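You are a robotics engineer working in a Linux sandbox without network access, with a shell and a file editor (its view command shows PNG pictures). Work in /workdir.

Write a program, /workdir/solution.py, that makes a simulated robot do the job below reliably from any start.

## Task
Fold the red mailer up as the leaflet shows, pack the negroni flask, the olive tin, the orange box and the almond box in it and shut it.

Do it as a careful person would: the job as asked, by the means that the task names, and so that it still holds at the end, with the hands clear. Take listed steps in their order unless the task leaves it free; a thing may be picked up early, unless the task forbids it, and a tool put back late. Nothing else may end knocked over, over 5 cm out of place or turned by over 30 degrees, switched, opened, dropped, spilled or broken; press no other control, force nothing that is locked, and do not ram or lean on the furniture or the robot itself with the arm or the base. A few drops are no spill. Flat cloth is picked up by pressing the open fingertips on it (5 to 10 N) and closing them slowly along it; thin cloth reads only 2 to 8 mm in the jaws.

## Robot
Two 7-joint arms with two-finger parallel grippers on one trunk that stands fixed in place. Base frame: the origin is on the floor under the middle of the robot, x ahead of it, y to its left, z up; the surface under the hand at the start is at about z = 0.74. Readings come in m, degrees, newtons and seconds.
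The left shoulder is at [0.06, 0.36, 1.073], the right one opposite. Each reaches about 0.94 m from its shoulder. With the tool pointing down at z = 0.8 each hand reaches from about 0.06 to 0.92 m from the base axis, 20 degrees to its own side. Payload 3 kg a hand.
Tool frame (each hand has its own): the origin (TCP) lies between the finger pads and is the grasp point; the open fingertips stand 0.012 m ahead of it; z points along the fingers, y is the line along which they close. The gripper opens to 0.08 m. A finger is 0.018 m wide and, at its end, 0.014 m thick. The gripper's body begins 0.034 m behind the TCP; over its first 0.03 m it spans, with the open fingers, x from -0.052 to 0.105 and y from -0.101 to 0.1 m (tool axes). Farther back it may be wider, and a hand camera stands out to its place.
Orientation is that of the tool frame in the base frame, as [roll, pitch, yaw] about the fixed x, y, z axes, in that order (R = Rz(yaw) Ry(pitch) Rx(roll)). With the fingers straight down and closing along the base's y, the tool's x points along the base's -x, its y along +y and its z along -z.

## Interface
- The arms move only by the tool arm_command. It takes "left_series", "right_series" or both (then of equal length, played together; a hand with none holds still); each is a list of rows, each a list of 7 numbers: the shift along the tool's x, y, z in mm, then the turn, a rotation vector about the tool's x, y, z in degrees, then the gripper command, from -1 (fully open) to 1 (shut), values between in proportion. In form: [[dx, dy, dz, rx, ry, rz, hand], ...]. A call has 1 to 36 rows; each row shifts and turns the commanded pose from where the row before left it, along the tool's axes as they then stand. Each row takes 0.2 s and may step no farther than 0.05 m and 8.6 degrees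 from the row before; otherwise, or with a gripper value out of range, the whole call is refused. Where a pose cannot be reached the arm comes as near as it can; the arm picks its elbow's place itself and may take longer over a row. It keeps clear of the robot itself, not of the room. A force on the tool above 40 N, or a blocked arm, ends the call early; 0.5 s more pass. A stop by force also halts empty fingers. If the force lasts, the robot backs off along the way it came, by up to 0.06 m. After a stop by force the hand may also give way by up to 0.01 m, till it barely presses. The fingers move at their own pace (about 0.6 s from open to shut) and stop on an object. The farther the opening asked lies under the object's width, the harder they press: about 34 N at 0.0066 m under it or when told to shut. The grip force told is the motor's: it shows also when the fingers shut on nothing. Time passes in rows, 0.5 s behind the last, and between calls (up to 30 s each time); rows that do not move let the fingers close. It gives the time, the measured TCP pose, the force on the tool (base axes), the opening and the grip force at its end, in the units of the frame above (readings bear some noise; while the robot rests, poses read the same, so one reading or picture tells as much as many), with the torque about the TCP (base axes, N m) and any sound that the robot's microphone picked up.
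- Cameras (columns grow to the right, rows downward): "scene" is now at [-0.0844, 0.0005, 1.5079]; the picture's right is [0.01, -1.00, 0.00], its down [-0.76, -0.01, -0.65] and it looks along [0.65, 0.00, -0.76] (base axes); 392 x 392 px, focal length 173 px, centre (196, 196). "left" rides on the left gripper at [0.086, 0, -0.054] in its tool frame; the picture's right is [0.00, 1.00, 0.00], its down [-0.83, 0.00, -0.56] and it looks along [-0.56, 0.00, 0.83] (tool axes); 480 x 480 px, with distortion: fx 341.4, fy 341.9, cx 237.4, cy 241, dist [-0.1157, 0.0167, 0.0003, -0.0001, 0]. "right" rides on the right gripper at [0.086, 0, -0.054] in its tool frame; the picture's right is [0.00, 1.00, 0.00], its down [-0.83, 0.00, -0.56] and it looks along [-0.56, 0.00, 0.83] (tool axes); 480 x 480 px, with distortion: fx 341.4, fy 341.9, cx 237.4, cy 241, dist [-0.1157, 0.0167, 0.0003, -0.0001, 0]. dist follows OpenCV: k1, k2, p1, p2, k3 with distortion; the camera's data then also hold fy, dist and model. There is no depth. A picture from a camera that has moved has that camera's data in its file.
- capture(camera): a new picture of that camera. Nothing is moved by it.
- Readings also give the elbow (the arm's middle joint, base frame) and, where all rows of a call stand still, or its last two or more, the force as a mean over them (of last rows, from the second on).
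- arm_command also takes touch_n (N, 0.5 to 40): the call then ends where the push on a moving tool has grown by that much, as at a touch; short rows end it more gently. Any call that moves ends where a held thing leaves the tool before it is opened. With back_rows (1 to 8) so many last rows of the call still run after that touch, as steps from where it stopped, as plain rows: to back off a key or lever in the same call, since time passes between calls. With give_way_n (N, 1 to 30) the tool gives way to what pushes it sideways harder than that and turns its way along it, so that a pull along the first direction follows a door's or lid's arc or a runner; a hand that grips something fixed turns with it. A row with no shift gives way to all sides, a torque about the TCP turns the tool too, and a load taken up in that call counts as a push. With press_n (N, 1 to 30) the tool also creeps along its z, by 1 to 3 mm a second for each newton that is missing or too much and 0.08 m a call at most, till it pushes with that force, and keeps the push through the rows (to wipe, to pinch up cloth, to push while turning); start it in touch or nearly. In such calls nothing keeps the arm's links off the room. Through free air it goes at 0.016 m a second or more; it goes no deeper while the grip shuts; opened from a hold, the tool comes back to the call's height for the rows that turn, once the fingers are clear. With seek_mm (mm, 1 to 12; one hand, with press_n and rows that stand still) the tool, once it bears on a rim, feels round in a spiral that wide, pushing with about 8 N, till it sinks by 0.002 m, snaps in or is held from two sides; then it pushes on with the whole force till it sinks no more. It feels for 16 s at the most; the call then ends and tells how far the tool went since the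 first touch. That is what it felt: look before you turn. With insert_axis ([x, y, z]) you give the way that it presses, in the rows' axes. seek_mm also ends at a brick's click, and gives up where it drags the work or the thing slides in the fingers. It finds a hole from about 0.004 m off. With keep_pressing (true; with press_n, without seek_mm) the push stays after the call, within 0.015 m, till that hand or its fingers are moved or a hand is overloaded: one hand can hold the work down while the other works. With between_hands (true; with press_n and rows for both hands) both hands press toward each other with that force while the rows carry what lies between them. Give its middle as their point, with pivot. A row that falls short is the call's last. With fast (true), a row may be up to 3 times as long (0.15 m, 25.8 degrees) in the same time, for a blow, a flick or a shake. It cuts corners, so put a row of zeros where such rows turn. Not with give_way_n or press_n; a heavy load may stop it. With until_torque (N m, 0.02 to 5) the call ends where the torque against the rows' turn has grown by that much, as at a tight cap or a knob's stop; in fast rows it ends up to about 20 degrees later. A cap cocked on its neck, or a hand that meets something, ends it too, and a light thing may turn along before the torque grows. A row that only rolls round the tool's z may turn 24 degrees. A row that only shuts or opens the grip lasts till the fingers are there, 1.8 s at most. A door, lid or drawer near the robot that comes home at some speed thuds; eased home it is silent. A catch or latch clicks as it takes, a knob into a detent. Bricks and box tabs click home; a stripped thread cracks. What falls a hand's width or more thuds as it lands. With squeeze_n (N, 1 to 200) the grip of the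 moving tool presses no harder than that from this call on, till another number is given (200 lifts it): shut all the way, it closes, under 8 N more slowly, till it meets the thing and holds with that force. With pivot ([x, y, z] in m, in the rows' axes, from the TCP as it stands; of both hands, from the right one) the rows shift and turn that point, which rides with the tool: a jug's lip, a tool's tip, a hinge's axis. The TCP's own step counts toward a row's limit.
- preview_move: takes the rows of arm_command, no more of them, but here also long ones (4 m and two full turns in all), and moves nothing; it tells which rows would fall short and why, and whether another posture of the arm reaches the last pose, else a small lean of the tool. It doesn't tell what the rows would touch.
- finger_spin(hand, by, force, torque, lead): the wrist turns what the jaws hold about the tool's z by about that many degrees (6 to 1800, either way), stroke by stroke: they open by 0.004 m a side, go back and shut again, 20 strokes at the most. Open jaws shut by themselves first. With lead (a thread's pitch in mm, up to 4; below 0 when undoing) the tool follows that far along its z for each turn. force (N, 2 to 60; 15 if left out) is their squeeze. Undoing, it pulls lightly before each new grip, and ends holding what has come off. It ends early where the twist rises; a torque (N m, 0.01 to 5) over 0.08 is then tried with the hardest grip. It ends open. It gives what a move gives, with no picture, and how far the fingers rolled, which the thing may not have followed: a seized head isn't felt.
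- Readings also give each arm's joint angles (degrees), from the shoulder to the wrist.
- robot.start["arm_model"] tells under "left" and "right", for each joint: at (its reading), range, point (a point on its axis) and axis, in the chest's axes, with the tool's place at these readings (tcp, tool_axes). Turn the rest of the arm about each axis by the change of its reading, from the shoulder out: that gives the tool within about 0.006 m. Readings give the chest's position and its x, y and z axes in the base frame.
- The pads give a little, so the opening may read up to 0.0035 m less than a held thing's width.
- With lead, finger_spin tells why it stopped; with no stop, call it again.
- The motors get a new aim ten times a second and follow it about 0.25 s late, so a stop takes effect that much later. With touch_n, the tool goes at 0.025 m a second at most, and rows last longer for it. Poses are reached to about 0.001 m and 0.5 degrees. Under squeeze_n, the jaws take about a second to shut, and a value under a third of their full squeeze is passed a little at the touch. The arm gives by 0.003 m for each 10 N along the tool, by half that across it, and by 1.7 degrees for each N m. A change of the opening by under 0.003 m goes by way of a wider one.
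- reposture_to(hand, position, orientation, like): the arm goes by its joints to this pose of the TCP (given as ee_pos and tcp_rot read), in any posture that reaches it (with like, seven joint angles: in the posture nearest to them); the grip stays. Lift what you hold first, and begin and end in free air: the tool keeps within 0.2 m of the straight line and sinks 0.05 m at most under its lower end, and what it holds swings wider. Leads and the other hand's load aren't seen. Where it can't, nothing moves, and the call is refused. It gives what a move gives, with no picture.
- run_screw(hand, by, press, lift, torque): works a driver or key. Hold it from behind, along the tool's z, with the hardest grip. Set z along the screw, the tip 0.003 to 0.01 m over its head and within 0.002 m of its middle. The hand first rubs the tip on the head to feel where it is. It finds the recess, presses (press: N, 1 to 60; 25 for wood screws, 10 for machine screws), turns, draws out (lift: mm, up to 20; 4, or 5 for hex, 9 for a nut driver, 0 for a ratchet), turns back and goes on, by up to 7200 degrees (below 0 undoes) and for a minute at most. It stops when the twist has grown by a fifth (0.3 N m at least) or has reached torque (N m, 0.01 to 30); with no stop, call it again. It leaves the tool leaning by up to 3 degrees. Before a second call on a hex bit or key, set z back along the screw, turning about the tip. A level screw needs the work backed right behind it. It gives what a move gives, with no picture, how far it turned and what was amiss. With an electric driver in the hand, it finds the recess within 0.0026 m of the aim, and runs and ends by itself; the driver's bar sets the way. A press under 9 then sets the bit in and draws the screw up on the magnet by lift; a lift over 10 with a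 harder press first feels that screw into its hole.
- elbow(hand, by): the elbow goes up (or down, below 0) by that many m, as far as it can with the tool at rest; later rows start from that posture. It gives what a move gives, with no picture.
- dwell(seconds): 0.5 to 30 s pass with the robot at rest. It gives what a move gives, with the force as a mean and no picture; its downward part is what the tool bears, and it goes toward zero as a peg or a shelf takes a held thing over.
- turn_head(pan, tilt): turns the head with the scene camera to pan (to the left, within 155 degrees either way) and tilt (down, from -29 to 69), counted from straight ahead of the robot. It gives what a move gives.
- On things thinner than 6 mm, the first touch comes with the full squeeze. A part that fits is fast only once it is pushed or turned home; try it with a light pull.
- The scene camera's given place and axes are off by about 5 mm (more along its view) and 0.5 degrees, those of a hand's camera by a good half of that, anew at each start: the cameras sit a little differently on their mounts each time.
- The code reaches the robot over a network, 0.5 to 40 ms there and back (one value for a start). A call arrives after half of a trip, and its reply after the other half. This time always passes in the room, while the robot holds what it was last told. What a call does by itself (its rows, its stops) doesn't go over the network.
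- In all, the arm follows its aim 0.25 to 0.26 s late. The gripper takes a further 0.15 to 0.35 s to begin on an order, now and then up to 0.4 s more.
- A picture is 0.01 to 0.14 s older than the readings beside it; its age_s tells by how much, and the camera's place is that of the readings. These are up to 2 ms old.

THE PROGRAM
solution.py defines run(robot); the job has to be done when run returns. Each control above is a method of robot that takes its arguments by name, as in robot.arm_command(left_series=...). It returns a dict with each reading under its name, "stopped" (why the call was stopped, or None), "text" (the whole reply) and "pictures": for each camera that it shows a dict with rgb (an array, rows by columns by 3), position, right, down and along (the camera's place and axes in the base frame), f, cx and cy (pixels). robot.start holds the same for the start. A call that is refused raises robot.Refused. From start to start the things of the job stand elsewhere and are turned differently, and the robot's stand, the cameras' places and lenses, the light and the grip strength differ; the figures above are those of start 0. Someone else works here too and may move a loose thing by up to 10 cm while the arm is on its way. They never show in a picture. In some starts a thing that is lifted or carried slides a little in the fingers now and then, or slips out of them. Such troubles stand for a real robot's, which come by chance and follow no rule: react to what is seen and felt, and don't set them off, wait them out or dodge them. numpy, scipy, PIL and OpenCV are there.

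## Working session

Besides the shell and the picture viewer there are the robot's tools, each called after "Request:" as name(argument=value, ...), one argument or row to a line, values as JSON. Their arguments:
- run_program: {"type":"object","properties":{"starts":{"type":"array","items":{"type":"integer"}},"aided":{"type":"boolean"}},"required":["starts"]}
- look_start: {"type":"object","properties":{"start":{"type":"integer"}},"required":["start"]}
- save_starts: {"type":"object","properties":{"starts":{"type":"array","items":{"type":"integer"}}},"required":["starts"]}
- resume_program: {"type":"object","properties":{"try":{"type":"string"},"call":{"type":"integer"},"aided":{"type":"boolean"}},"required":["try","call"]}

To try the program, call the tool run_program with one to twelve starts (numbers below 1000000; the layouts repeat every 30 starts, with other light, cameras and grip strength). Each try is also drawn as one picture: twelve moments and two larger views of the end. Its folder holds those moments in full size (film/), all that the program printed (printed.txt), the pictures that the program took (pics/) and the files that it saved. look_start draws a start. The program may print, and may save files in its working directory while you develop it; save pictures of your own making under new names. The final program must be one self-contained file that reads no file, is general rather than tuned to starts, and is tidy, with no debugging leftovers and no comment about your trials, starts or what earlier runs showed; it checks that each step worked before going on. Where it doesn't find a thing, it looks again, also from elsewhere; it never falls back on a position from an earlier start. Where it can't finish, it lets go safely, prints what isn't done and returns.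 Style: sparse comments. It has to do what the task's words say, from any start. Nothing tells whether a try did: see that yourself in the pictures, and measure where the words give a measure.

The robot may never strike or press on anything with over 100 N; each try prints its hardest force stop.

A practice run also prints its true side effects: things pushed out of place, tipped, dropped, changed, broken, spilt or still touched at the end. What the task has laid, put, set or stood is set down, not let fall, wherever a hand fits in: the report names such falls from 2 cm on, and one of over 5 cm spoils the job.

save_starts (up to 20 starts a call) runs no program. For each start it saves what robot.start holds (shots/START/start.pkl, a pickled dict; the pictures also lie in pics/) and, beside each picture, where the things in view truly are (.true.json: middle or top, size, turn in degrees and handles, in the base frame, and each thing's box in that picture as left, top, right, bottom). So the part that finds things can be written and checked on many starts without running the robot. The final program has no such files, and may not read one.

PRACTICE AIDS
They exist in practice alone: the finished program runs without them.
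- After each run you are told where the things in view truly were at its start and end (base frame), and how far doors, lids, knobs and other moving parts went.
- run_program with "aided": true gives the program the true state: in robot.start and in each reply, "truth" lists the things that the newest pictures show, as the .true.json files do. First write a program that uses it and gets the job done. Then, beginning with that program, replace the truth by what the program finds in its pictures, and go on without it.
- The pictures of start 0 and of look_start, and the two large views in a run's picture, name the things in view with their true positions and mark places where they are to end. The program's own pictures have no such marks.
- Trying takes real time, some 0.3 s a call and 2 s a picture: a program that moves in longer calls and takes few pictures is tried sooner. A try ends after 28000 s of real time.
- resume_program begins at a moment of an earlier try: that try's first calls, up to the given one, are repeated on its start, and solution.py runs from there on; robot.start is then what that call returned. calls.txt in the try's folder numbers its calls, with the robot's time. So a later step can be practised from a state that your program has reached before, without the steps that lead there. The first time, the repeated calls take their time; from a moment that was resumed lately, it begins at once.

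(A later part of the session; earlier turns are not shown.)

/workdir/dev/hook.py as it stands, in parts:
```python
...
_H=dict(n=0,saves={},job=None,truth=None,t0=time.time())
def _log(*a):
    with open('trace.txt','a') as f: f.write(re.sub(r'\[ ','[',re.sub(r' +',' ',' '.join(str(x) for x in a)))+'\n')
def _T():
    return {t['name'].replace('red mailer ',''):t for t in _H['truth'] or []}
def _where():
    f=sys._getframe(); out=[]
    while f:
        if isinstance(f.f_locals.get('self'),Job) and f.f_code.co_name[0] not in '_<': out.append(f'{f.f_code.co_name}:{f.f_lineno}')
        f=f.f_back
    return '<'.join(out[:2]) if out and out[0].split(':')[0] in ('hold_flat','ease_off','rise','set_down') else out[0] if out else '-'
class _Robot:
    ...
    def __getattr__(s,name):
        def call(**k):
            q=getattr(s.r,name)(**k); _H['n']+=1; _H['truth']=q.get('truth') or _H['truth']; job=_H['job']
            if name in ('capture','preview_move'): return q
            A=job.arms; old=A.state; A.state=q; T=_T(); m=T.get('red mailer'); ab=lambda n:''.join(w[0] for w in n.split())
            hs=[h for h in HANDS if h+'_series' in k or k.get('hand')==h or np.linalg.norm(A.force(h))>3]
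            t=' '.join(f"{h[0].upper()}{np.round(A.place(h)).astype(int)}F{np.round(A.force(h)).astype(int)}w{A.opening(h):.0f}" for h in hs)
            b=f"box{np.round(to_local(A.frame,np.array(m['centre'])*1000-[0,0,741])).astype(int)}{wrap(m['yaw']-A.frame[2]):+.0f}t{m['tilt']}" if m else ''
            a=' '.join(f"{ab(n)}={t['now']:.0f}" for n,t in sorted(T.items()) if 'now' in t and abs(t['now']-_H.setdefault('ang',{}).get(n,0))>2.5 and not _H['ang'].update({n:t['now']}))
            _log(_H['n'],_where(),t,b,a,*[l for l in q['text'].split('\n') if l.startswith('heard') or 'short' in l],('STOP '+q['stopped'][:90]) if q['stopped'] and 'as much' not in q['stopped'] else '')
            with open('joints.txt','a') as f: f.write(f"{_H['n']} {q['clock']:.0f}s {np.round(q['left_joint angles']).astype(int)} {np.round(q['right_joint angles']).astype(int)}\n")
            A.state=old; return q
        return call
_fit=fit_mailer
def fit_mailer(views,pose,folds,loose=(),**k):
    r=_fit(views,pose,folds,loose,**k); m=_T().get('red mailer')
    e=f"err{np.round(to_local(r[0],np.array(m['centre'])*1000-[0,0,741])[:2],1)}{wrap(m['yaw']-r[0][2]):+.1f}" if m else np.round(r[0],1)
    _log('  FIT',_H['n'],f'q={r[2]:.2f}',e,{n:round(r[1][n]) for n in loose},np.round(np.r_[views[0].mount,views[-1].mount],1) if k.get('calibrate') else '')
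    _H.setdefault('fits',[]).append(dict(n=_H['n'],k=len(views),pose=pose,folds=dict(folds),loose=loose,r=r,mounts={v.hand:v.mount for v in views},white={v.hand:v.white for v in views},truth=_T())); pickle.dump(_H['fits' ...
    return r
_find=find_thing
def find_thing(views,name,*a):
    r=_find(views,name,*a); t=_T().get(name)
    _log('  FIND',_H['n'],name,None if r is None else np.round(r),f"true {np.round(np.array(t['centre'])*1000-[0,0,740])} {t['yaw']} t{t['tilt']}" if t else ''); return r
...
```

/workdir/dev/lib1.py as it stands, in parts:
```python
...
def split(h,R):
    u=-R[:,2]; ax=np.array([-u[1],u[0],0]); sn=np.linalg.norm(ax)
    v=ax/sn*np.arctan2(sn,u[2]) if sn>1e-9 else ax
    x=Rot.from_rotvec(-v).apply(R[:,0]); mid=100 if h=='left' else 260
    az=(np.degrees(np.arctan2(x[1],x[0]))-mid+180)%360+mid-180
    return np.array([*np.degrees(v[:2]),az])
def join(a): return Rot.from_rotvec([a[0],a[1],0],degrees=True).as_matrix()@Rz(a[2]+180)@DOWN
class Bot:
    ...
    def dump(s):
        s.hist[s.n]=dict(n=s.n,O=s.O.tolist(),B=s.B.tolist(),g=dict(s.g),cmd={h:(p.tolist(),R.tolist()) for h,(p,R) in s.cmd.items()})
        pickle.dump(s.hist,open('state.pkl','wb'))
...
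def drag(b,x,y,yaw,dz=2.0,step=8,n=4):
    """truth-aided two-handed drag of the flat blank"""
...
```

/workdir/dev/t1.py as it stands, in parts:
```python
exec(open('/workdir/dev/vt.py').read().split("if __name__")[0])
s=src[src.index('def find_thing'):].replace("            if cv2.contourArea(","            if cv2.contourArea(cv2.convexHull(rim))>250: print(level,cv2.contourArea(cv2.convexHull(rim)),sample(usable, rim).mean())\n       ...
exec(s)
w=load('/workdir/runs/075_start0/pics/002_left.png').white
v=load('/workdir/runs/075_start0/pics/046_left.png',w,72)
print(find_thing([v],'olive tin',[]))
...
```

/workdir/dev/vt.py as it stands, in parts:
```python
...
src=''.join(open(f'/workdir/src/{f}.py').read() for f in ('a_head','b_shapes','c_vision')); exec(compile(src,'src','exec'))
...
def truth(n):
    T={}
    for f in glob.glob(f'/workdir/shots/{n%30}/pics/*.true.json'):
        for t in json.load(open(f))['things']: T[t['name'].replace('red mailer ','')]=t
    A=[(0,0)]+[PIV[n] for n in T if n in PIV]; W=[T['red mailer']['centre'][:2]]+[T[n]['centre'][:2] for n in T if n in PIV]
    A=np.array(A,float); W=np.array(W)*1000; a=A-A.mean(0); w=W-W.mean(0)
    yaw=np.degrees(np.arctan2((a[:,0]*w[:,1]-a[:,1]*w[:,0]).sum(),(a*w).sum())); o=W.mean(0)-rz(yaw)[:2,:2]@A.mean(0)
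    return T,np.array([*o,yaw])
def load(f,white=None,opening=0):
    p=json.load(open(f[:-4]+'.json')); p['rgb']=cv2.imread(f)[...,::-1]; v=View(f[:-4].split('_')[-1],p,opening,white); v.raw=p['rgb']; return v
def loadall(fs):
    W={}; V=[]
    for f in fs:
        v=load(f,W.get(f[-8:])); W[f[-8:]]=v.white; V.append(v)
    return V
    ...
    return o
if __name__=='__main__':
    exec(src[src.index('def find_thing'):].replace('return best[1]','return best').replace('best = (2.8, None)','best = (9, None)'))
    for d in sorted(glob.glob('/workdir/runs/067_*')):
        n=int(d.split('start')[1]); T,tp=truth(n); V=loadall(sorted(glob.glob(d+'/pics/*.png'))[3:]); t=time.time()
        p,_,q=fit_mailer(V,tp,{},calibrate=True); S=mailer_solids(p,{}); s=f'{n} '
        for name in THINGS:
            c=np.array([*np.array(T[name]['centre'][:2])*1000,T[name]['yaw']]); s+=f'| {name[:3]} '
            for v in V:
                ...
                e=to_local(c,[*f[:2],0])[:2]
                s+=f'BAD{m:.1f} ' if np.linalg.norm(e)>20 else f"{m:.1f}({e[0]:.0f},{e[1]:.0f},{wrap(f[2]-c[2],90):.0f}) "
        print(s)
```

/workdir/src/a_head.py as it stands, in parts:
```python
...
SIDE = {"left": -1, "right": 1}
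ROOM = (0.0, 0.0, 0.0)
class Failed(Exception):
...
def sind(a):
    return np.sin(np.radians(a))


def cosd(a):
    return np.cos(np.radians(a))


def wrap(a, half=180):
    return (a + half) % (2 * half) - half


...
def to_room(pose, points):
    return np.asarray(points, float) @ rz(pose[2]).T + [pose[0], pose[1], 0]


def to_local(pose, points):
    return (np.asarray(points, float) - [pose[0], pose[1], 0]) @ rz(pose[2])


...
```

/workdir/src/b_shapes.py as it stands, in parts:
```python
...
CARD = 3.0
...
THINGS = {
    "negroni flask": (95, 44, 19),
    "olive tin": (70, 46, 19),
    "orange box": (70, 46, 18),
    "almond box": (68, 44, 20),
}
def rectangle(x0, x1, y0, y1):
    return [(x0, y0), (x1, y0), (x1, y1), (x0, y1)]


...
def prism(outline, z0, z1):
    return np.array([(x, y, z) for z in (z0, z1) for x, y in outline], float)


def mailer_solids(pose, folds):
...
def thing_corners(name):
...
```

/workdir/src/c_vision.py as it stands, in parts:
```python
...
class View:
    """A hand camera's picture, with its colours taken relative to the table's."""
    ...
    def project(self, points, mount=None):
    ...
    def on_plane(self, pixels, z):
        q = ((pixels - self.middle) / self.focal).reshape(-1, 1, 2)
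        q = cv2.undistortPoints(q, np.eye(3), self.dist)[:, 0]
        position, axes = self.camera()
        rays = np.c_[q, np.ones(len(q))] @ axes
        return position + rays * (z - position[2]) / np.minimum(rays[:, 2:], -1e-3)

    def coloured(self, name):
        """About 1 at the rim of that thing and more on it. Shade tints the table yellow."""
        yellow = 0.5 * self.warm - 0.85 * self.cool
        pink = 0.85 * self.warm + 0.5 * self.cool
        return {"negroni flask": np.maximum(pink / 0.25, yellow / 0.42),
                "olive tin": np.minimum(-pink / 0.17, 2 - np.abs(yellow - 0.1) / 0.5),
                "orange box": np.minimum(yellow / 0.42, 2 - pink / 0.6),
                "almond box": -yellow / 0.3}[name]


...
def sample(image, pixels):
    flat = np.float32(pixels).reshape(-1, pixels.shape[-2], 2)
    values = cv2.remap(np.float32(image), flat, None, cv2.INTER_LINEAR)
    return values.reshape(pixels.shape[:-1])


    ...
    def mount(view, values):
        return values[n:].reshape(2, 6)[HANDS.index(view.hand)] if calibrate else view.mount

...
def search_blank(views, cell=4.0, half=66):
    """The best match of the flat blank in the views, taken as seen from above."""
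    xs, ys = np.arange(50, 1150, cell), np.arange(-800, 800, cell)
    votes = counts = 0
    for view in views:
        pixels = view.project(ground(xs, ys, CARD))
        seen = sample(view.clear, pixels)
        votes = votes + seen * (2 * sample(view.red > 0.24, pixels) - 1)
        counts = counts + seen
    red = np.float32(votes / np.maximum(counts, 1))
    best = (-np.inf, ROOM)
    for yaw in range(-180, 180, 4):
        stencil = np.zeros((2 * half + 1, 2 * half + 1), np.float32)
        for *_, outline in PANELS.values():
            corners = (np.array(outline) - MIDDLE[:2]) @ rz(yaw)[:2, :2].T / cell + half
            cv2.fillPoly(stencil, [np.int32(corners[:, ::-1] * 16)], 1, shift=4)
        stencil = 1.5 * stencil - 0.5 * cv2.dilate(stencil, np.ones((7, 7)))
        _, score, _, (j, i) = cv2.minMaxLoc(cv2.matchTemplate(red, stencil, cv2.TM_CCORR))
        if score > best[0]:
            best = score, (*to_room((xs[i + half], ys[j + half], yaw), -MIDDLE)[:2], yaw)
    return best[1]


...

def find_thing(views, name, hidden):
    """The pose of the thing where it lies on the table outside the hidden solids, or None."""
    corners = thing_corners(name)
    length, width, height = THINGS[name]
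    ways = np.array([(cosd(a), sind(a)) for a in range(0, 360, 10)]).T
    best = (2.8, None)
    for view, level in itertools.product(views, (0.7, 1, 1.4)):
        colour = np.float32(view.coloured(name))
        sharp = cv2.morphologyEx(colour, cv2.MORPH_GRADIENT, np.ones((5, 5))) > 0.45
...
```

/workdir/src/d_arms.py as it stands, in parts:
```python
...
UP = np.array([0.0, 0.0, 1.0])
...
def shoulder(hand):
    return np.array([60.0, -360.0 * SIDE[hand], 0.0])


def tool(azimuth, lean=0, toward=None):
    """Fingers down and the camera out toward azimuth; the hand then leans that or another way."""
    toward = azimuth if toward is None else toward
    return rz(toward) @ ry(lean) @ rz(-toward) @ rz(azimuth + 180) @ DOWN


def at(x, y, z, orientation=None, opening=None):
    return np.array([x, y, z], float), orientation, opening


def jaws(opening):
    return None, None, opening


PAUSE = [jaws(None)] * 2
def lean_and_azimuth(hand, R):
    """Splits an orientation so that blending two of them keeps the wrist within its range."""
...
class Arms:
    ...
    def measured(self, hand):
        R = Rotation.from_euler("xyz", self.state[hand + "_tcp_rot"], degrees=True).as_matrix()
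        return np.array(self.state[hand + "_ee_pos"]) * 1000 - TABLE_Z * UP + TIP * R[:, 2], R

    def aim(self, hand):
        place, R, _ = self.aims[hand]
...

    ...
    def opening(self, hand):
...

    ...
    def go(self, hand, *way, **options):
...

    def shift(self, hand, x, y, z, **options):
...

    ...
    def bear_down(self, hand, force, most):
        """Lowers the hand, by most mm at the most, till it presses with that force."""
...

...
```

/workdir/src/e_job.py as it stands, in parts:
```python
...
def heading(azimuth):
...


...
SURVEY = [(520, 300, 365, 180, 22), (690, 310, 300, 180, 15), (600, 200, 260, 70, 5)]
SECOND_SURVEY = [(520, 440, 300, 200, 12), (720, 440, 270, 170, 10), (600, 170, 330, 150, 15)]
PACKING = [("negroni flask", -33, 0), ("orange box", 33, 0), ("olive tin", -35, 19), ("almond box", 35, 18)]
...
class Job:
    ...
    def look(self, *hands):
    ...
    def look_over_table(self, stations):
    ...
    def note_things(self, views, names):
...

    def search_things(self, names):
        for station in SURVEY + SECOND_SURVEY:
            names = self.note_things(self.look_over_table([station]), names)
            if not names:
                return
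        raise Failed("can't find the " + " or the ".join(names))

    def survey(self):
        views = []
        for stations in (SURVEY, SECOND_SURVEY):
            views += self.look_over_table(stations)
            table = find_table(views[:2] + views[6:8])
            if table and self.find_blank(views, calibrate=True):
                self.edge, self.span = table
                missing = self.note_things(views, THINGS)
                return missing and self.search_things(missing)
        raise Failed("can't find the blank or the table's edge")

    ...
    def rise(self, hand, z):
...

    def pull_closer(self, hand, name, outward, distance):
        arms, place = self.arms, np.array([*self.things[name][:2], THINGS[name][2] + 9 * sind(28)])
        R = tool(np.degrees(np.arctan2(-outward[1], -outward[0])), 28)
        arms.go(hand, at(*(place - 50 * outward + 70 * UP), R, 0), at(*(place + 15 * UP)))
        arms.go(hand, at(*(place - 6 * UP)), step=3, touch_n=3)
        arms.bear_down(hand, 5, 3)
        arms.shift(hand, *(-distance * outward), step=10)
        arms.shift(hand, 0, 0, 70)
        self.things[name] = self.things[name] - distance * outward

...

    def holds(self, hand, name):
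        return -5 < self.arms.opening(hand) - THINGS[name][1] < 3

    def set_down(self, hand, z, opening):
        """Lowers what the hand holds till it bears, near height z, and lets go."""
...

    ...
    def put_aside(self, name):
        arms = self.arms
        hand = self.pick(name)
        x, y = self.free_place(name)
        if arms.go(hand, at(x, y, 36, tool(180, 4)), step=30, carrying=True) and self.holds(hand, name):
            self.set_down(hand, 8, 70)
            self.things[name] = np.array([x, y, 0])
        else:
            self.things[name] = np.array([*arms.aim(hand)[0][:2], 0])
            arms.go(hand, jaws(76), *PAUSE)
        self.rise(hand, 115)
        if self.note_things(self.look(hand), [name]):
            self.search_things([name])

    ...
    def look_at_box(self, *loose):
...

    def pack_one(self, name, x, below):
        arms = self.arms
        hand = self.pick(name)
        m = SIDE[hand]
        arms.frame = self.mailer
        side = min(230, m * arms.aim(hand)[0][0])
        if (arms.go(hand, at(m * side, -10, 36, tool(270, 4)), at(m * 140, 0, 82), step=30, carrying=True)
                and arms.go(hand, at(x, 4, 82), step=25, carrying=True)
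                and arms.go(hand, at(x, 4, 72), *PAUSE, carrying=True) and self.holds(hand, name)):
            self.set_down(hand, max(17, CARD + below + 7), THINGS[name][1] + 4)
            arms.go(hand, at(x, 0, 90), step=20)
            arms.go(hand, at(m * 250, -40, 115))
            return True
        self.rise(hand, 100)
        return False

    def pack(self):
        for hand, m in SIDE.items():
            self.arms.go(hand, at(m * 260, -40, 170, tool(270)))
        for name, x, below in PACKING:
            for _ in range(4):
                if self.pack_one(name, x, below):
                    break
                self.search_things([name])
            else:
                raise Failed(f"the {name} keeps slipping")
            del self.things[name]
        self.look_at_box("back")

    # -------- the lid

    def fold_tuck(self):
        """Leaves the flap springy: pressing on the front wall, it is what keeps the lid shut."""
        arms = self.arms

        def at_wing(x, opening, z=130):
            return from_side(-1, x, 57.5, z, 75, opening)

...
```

View /workdir/dev/v.png

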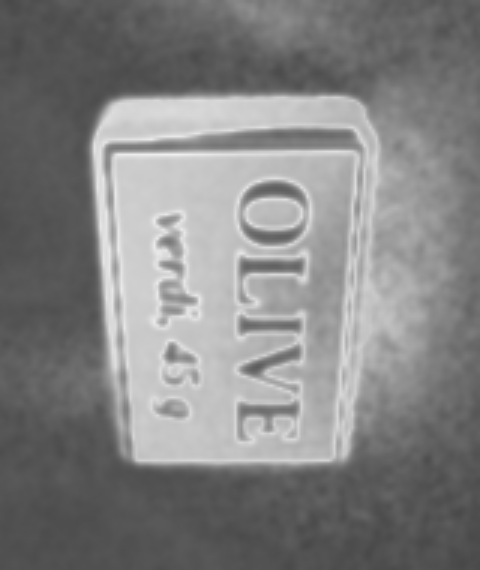

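```bash
cd /workdir && python3 - <<'E'
p='/workdir/src/c_vision.py'; s=open(p).read()
a=s.index("def find_thing")
s=s[:a]+'''def blobs(view, name, hidden):
    """Outlines of patches of the thing's colour, each with the share of its rim that is blurred."""
    colour = np.float32(view.coloured(name))
    contrast = [cv2.morphologyEx(np.float32(image), cv2.MORPH_GRADIENT, np.ones((5, 5)))
                for image in (colour / 0.45, view.light / 0.3)]
    shown = view.clear.copy()
    for solid in hidden:
        hull = cv2.convexHull(np.int32(view.project(solid)))
        cv2.fillPoly(shown, [hull], 0)
        cv2.polylines(shown, [hull], True, 0, 5)
    inside = cv2.erode(view.clear, np.ones((5, 5)), borderValue=0)
    for level in (0.7, 1, 1.35, 1.7):
        mask = cv2.morphologyEx(np.uint8(colour * shown > level), cv2.MORPH_CLOSE, np.ones((5, 5)))
        for contour in cv2.findContours(mask, cv2.RETR_EXTERNAL, cv2.CHAIN_APPROX_NONE)[0]:
            rim = np.float32(contour[:, 0])
            if cv2.contourArea(cv2.convexHull(rim)) > 250 and sample(inside, rim).mean() > 0.93:
                yield rim, mask, (sample(np.maximum(*contrast), rim) < 1).mean()


def find_thing(views, name, hidden, floor=0):
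    """The pose of the thing where it lies flat outside the hidden solids, or None."""
    corners = thing_corners(name) + [0, 0, floor]
    length, width, height = THINGS[name]
    level = floor + height / 2
    label = prism(rectangle(-20, 4, -8, 8), floor + height, floor + height)
    ways = np.array([(cosd(a), sind(a)) for a in range(0, 360, 10)]).T
    best = (3.2, None)
    for view in views:
        for rim, mask, blurred in blobs(view, name, hidden):
            seen = view.on_plane(rim, level)[:, :2]
            middle, sides, yaw = cv2.minAreaRect(np.float32(seen))
            if not (-25 < max(sides) - length < 30 and -10 < min(sides) - width < 30):
                continue
            extents = (seen @ ways).max(0)

            def misses(values):
                outline = view.on_plane(view.project(to_room(values, corners)), level)
                return np.r_[(outline[:, :2] @ ways).max(0) + values[3] - extents, 2 * values[3]]

            for turn in range(0, 360 if name == "negroni flask" else 180, 90):
                result = least_squares(misses, [*middle, yaw + turn, 0], diff_step=1e-4, max_nfev=12)
                miss = np.sqrt(np.mean(result.fun ** 2)) + 6 * blurred
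                if name == "negroni flask":
                    miss += 2 * (sample(mask, view.project(to_room(result.x, label))).mean() > 0.8)
                if miss < best[0]:
                    best = miss, result.x[:3]
    return best[1]
'''
open(p,'w').write(s)
p='/workdir/dev/hook.py'; s=open(p).read()
s=s.replace('''_fit=fit_mailer''','''_vinit=View.__init__
def _vi(s,hand,picture,opening,white=None):
    _vinit(s,hand,picture,opening,white); s.opening=opening; s.key=[float(x) for x in picture['position']]
View.__init__=_vi
def _ev(kind,views,**k):
    with open('events.pkl','ab') as f: pickle.dump(dict(kind=kind,n=_H['n'],views=[(v.hand,v.key,v.opening,v.white,v.mount.copy()) for v in views],truth=_T(),**k),f)
_fit=fit_mailer''')
a=s.index("    _H.setdefault('fits'"); b=s.index("    return r\n_find")
s=s[:a]+"    _ev('fit',views,pose=pose,folds=dict(folds),loose=loose,r=r,k=k)\n"+s[b:]
s=s.replace("    r=_find(views,name,*a); t=_T().get(name)","    r=_find(views,name,*a); t=_T().get(name); _ev('find',views,name=name,a=a,r=r)")
open(p,'w').write(s)
E
cat > dev/t2.py <<'E'
exec(open('/workdir/dev/vt.py').read().split("if __name__")[0])
exec(src[src.index('def find_thing'):].replace('return best[1]','return best').replace('best = (3.2, None)','best = (9, None)'))
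for d in sorted(glob.glob('/workdir/runs/067_*')):
    n=int(d.split('start')[1]); T,tp=truth(n); V=loadall(sorted(glob.glob(d+'/pics/*.png'))[3:]); t=time.time()
    S=mailer_solids(tp,{}); s=f'{n} '
    for name in THINGS:
        c=np.array([*np.array(T[name]['centre'][:2])*1000,T[name]['yaw']]); s+=f'| {name[:3]} '
        for v in V:
            m,f=find_thing([v],name,S)
            if f is None: continue
            e=to_local(c,[*f[:2],0])[:2]
            s+=f'BAD{m:.1f} ' if np.linalg.norm(e)>20 else f"{m:.1f} "
    print(s)
w=load('/workdir/runs/075_start0/pics/002_left.png').white
v=load('/workdir/runs/075_start0/pics/046_left.png',w,72)
print(find_thing([v],'olive tin',[]))
E
python3 dev/t2.py
```

```text
0 | neg 1.3 BAD6.8 1.3 BAD7.3 BAD3.8 BAD7.2 | oli 1.3 1.9 1.1 | ora BAD5.4 0.9 BAD5.5 BAD5.6 BAD5.8 BAD8.3 | alm 1.4 1.3 
15 | neg 1.1 BAD6.9 1.1 1.5 1.6 BAD7.6 | oli 2.1 2.4 3.1 | ora BAD5.1 0.8 BAD4.8 BAD5.6 BAD6.3 | alm 0.9 0.6 BAD7.9 
17 | neg 1.7 1.7 2.3 1.6 1.3 2.4 | oli 1.8 1.5 1.8 2.9 | ora BAD5.9 BAD6.0 BAD7.1 BAD6.1 | alm 1.3 6.0 
2 | neg 1.0 BAD6.9 0.9 1.0 BAD5.8 1.4 | oli 1.5 1.4 1.7 1.3 1.4 | ora BAD5.2 0.8 BAD5.1 BAD5.0 BAD6.5 2.9 | alm 1.2 
21 | neg 1.3 1.0 BAD7.1 1.0 1.2 2.1 | oli 1.3 1.3 1.5 | ora BAD5.8 BAD5.7 1.0 BAD5.0 BAD6.5 | alm 1.2 
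22 | neg 1.1 BAD5.2 BAD7.1 BAD6.0 BAD5.6 BAD7.2 BAD6.5 BAD6.6 | oli 1.3 3.2 3.1 3.0 1.3 | ora BAD5.2 BAD4.5 2.5 BAD4.3 1.1 BAD4.0 1.4 | alm 1.6 
26 | neg BAD6.9 1.7 2.8 BAD9.0 | oli 1.4 1.4 1.5 1.4 1.3 1.1 | ora 0.9 BAD7.0 | alm 1.3 0.6 BAD4.8 
4 | neg BAD6.9 1.5 BAD6.8 1.2 BAD6.3 | oli 1.7 | ora 0.7 BAD5.0 0.7 BAD4.9 1.7 | alm 1.2 2.1 1.1 0.6 0.4 
7 | neg 1.3 BAD6.5 1.2 4.5 1.1 BAD6.3 1.6 | oli 1.5 1.3 1.5 1.1 1.1 | ora BAD6.0 0.9 BAD5.8 BAD7.9 | alm 1.0 0.8 
8 | neg 1.3 1.4 2.4 1.3 BAD5.7 1.4 | oli 1.6 1.9 | ora BAD5.5 BAD5.8 0.9 BAD4.7 BAD5.5 | alm 1.1 
(np.float64(2.0193841348804416), array([705.1, 254.4,  23.9]))
```

```bash
cd /workdir && python3 - <<'E'
p='/workdir/src/e_job.py'; s=open(p).read()
a=s.index("    def pull_closer"); b=s.index("    def holds(self")
s=s[:a]+'''    def drag(self, hand, name, azimuth, distance, lean):
        """Presses on the thing and draws it toward azimuth."""
        arms, way = self.arms, heading(azimuth)
        place = np.array([*self.things[name][:2], THINGS[name][2] + 9 * sind(lean)]) + 6 * way
        arms.go(hand, at(*(place + 100 * way + 90 * UP), tool(azimuth + 180, lean, azimuth), 0))
        arms.go(hand, at(*(place + 60 * way + 15 * UP)), at(*(place + 12 * UP)), step=25)
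        arms.go(hand, at(*(place - 4 * UP)), step=3, touch_n=3)
        arms.bear_down(hand, 5, 3)
        arms.shift(hand, *(distance * way), step=8)
        arms.shift(hand, 0, 0, 90)
        self.things[name] = self.things[name] + distance * way

    def make_free(self, hand, name):
        """Drags a thing that lies out of reach or close to the mailer's walls. Tells if it did."""
        place = self.things[name] * [1, 1, 0]
        inward = shoulder(hand) - place
        x, y, _ = to_local(self.mailer, place)
        if self.folds and abs(x) < 235 and abs(y) < 200:
            self.drag(hand, name, -90 * SIDE[hand], 265 - abs(x), 58)
        elif np.linalg.norm(inward) > 785:
            self.drag(hand, name, np.degrees(np.arctan2(*inward[1::-1])), np.linalg.norm(inward) - 740, 28)
        else:
            return False
        return True

    def pick(self, name):
        """Returns the hand that now holds the thing, a little above the table."""
        arms = self.arms
        for _ in range(8):
            arms.frame = ROOM
            x, y, yaw = self.things[name]
            hand = "left" if y > 0 else "right"
            self.rise(hand, 100)
            if self.make_free(hand, name):
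                continue
            middle = 180 + 25 * SIDE[hand]
            arms.go(hand, at(x, y, 115, tool(wrap(yaw - middle, 90) + middle, 4), 72), step=48)
            if self.note_things(self.look(hand), [name]):
                self.search_things([name])
                if np.hypot(*(self.things[name][:2] - [x, y])) > 6:
                    continue
                arms.go(hand, at(x, y, 115, tool(wrap(yaw - middle, 90) + middle, 4), 72), step=48)
            elif np.hypot(*(self.things[name][:2] - [x, y])) > 25:
                continue
            x, y, yaw = self.things[name]
            azimuth = lean_and_azimuth(hand, arms.aim(hand)[1])[2]
            arms.go(hand, at(x, y, 36, tool(azimuth + wrap(yaw - azimuth, 90), 4)))
            if arms.go(hand, at(x, y, 9), step=5, touch_n=5):
                arms.go(hand, jaws(0), squeeze_n=200)
                arms.go(hand, *PAUSE)
                if self.holds(hand, name) and self.bring(hand, name, at(x, y, 36), step=14):
                    return hand
            arms.go(hand, jaws(76), *PAUSE)
        raise Failed(f"can't get hold of the {name}")

    def bring(self, hand, name, *way, **options):
        return self.arms.go(hand, *way, carrying=True, **options) and self.holds(hand, name)

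'''+s[b:]
s=s.replace("if arms.go(hand, at(x, y, 36, tool(180, 4)), step=30, carrying=True) and self.holds(hand, name):","if self.bring(hand, name, at(x, y, 36, tool(180, 4)), step=30):")
a=s.index("    def pack_one"); b=s.index("    # -------- the lid")
s=s[:a]+'''    def pack_one(self, name, x, below):
        """Returns whether the thing now lies in the mailer."""
        arms = self.arms
        hand = self.pick(name)
        m, rest = SIDE[hand], max(17, CARD + below + 7)
        arms.frame = self.mailer
        beside = at(m * 250, 0, 36, tool(270, 4))
        if (self.bring(hand, name, beside, step=30)
                and self.bring(hand, name, at(m * 150, 2, 82), at(x, 4, 82), step=35)):
            arms.go(hand, at(x, 4, rest), step=5, touch_n=3, carrying=True)
            if self.holds(hand, name) and arms.place(hand)[2] > rest + 14:
                if self.bring(hand, name, at(x, 4, 95), at(m * 250, 0, 95), beside, step=25):
                    self.set_down(hand, 8, 70)
            else:
                arms.go(hand, jaws(THINGS[name][1] + 4), *PAUSE, *PAUSE)
                arms.go(hand, at(x, 0, 90), step=20)
                arms.go(hand, at(m * 250, -40, 115))
                return True
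        over_box = abs(arms.place(hand)[0]) < 110
        self.rise(hand, 100)
        arms.go(hand, at(m * 250, -40, 115))
        return bool(self.search_things([name], optional=over_box))

    def pack(self):
        for hand, m in SIDE.items():
            self.arms.go(hand, at(m * 260, -40, 170, tool(270)))
        for name, x, below in PACKING:
            if not any(self.pack_one(name, x, below) for _ in range(5)):
                raise Failed(f"the {name} won't go in")
            del self.things[name]
        self.look_at_box("back")

'''+s[b:]
s=s.replace('''    def search_things(self, names):
        for station in SURVEY + SECOND_SURVEY:
            names = self.note_things(self.look_over_table([station]), names)
            if not names:
                return
        raise Failed("can't find the " + " or the ".join(names))
''','''    def search_things(self, names, optional=False):
        """Looks from one place after another. Returns the names of those that it hasn't found."""
        for station in SURVEY + SECOND_SURVEY:
            names = names and self.note_things(self.look_over_table([station]), names)
        if names and not optional:
            raise Failed("can't find the " + " or the ".join(names))
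        return names
''')
s=s.replace("return missing and self.search_things(missing)","return self.search_things(missing)")
open(p,'w').write(s)
p='/workdir/dev/hook.py'; s=open(p).read()
s=s.replace("            _log(_H['n'],_where(),t,b,a,","""            for n_ in THINGS:
                if n_ in T:
                    c=np.array(T[n_]['centre'])*1000-[0,0,740]
                    for h in hs:
                        p_,R_=A.measured(h)
                        if np.linalg.norm(c-p_)<40 and A.opening(h)<60: a+=f" {n_[:3]}{np.round((c-p_)@R_).astype(int)}t{T[n_]['tilt']}"
            _log(_H['n'],_where(),t,b,a,""")
s=s.replace("('hold_flat','ease_off','rise','set_down')","('hold_flat','ease_off','rise','set_down','bring')")
open(p,'w').write(s)
E
dev/b 9
```

```text
(no output)
```

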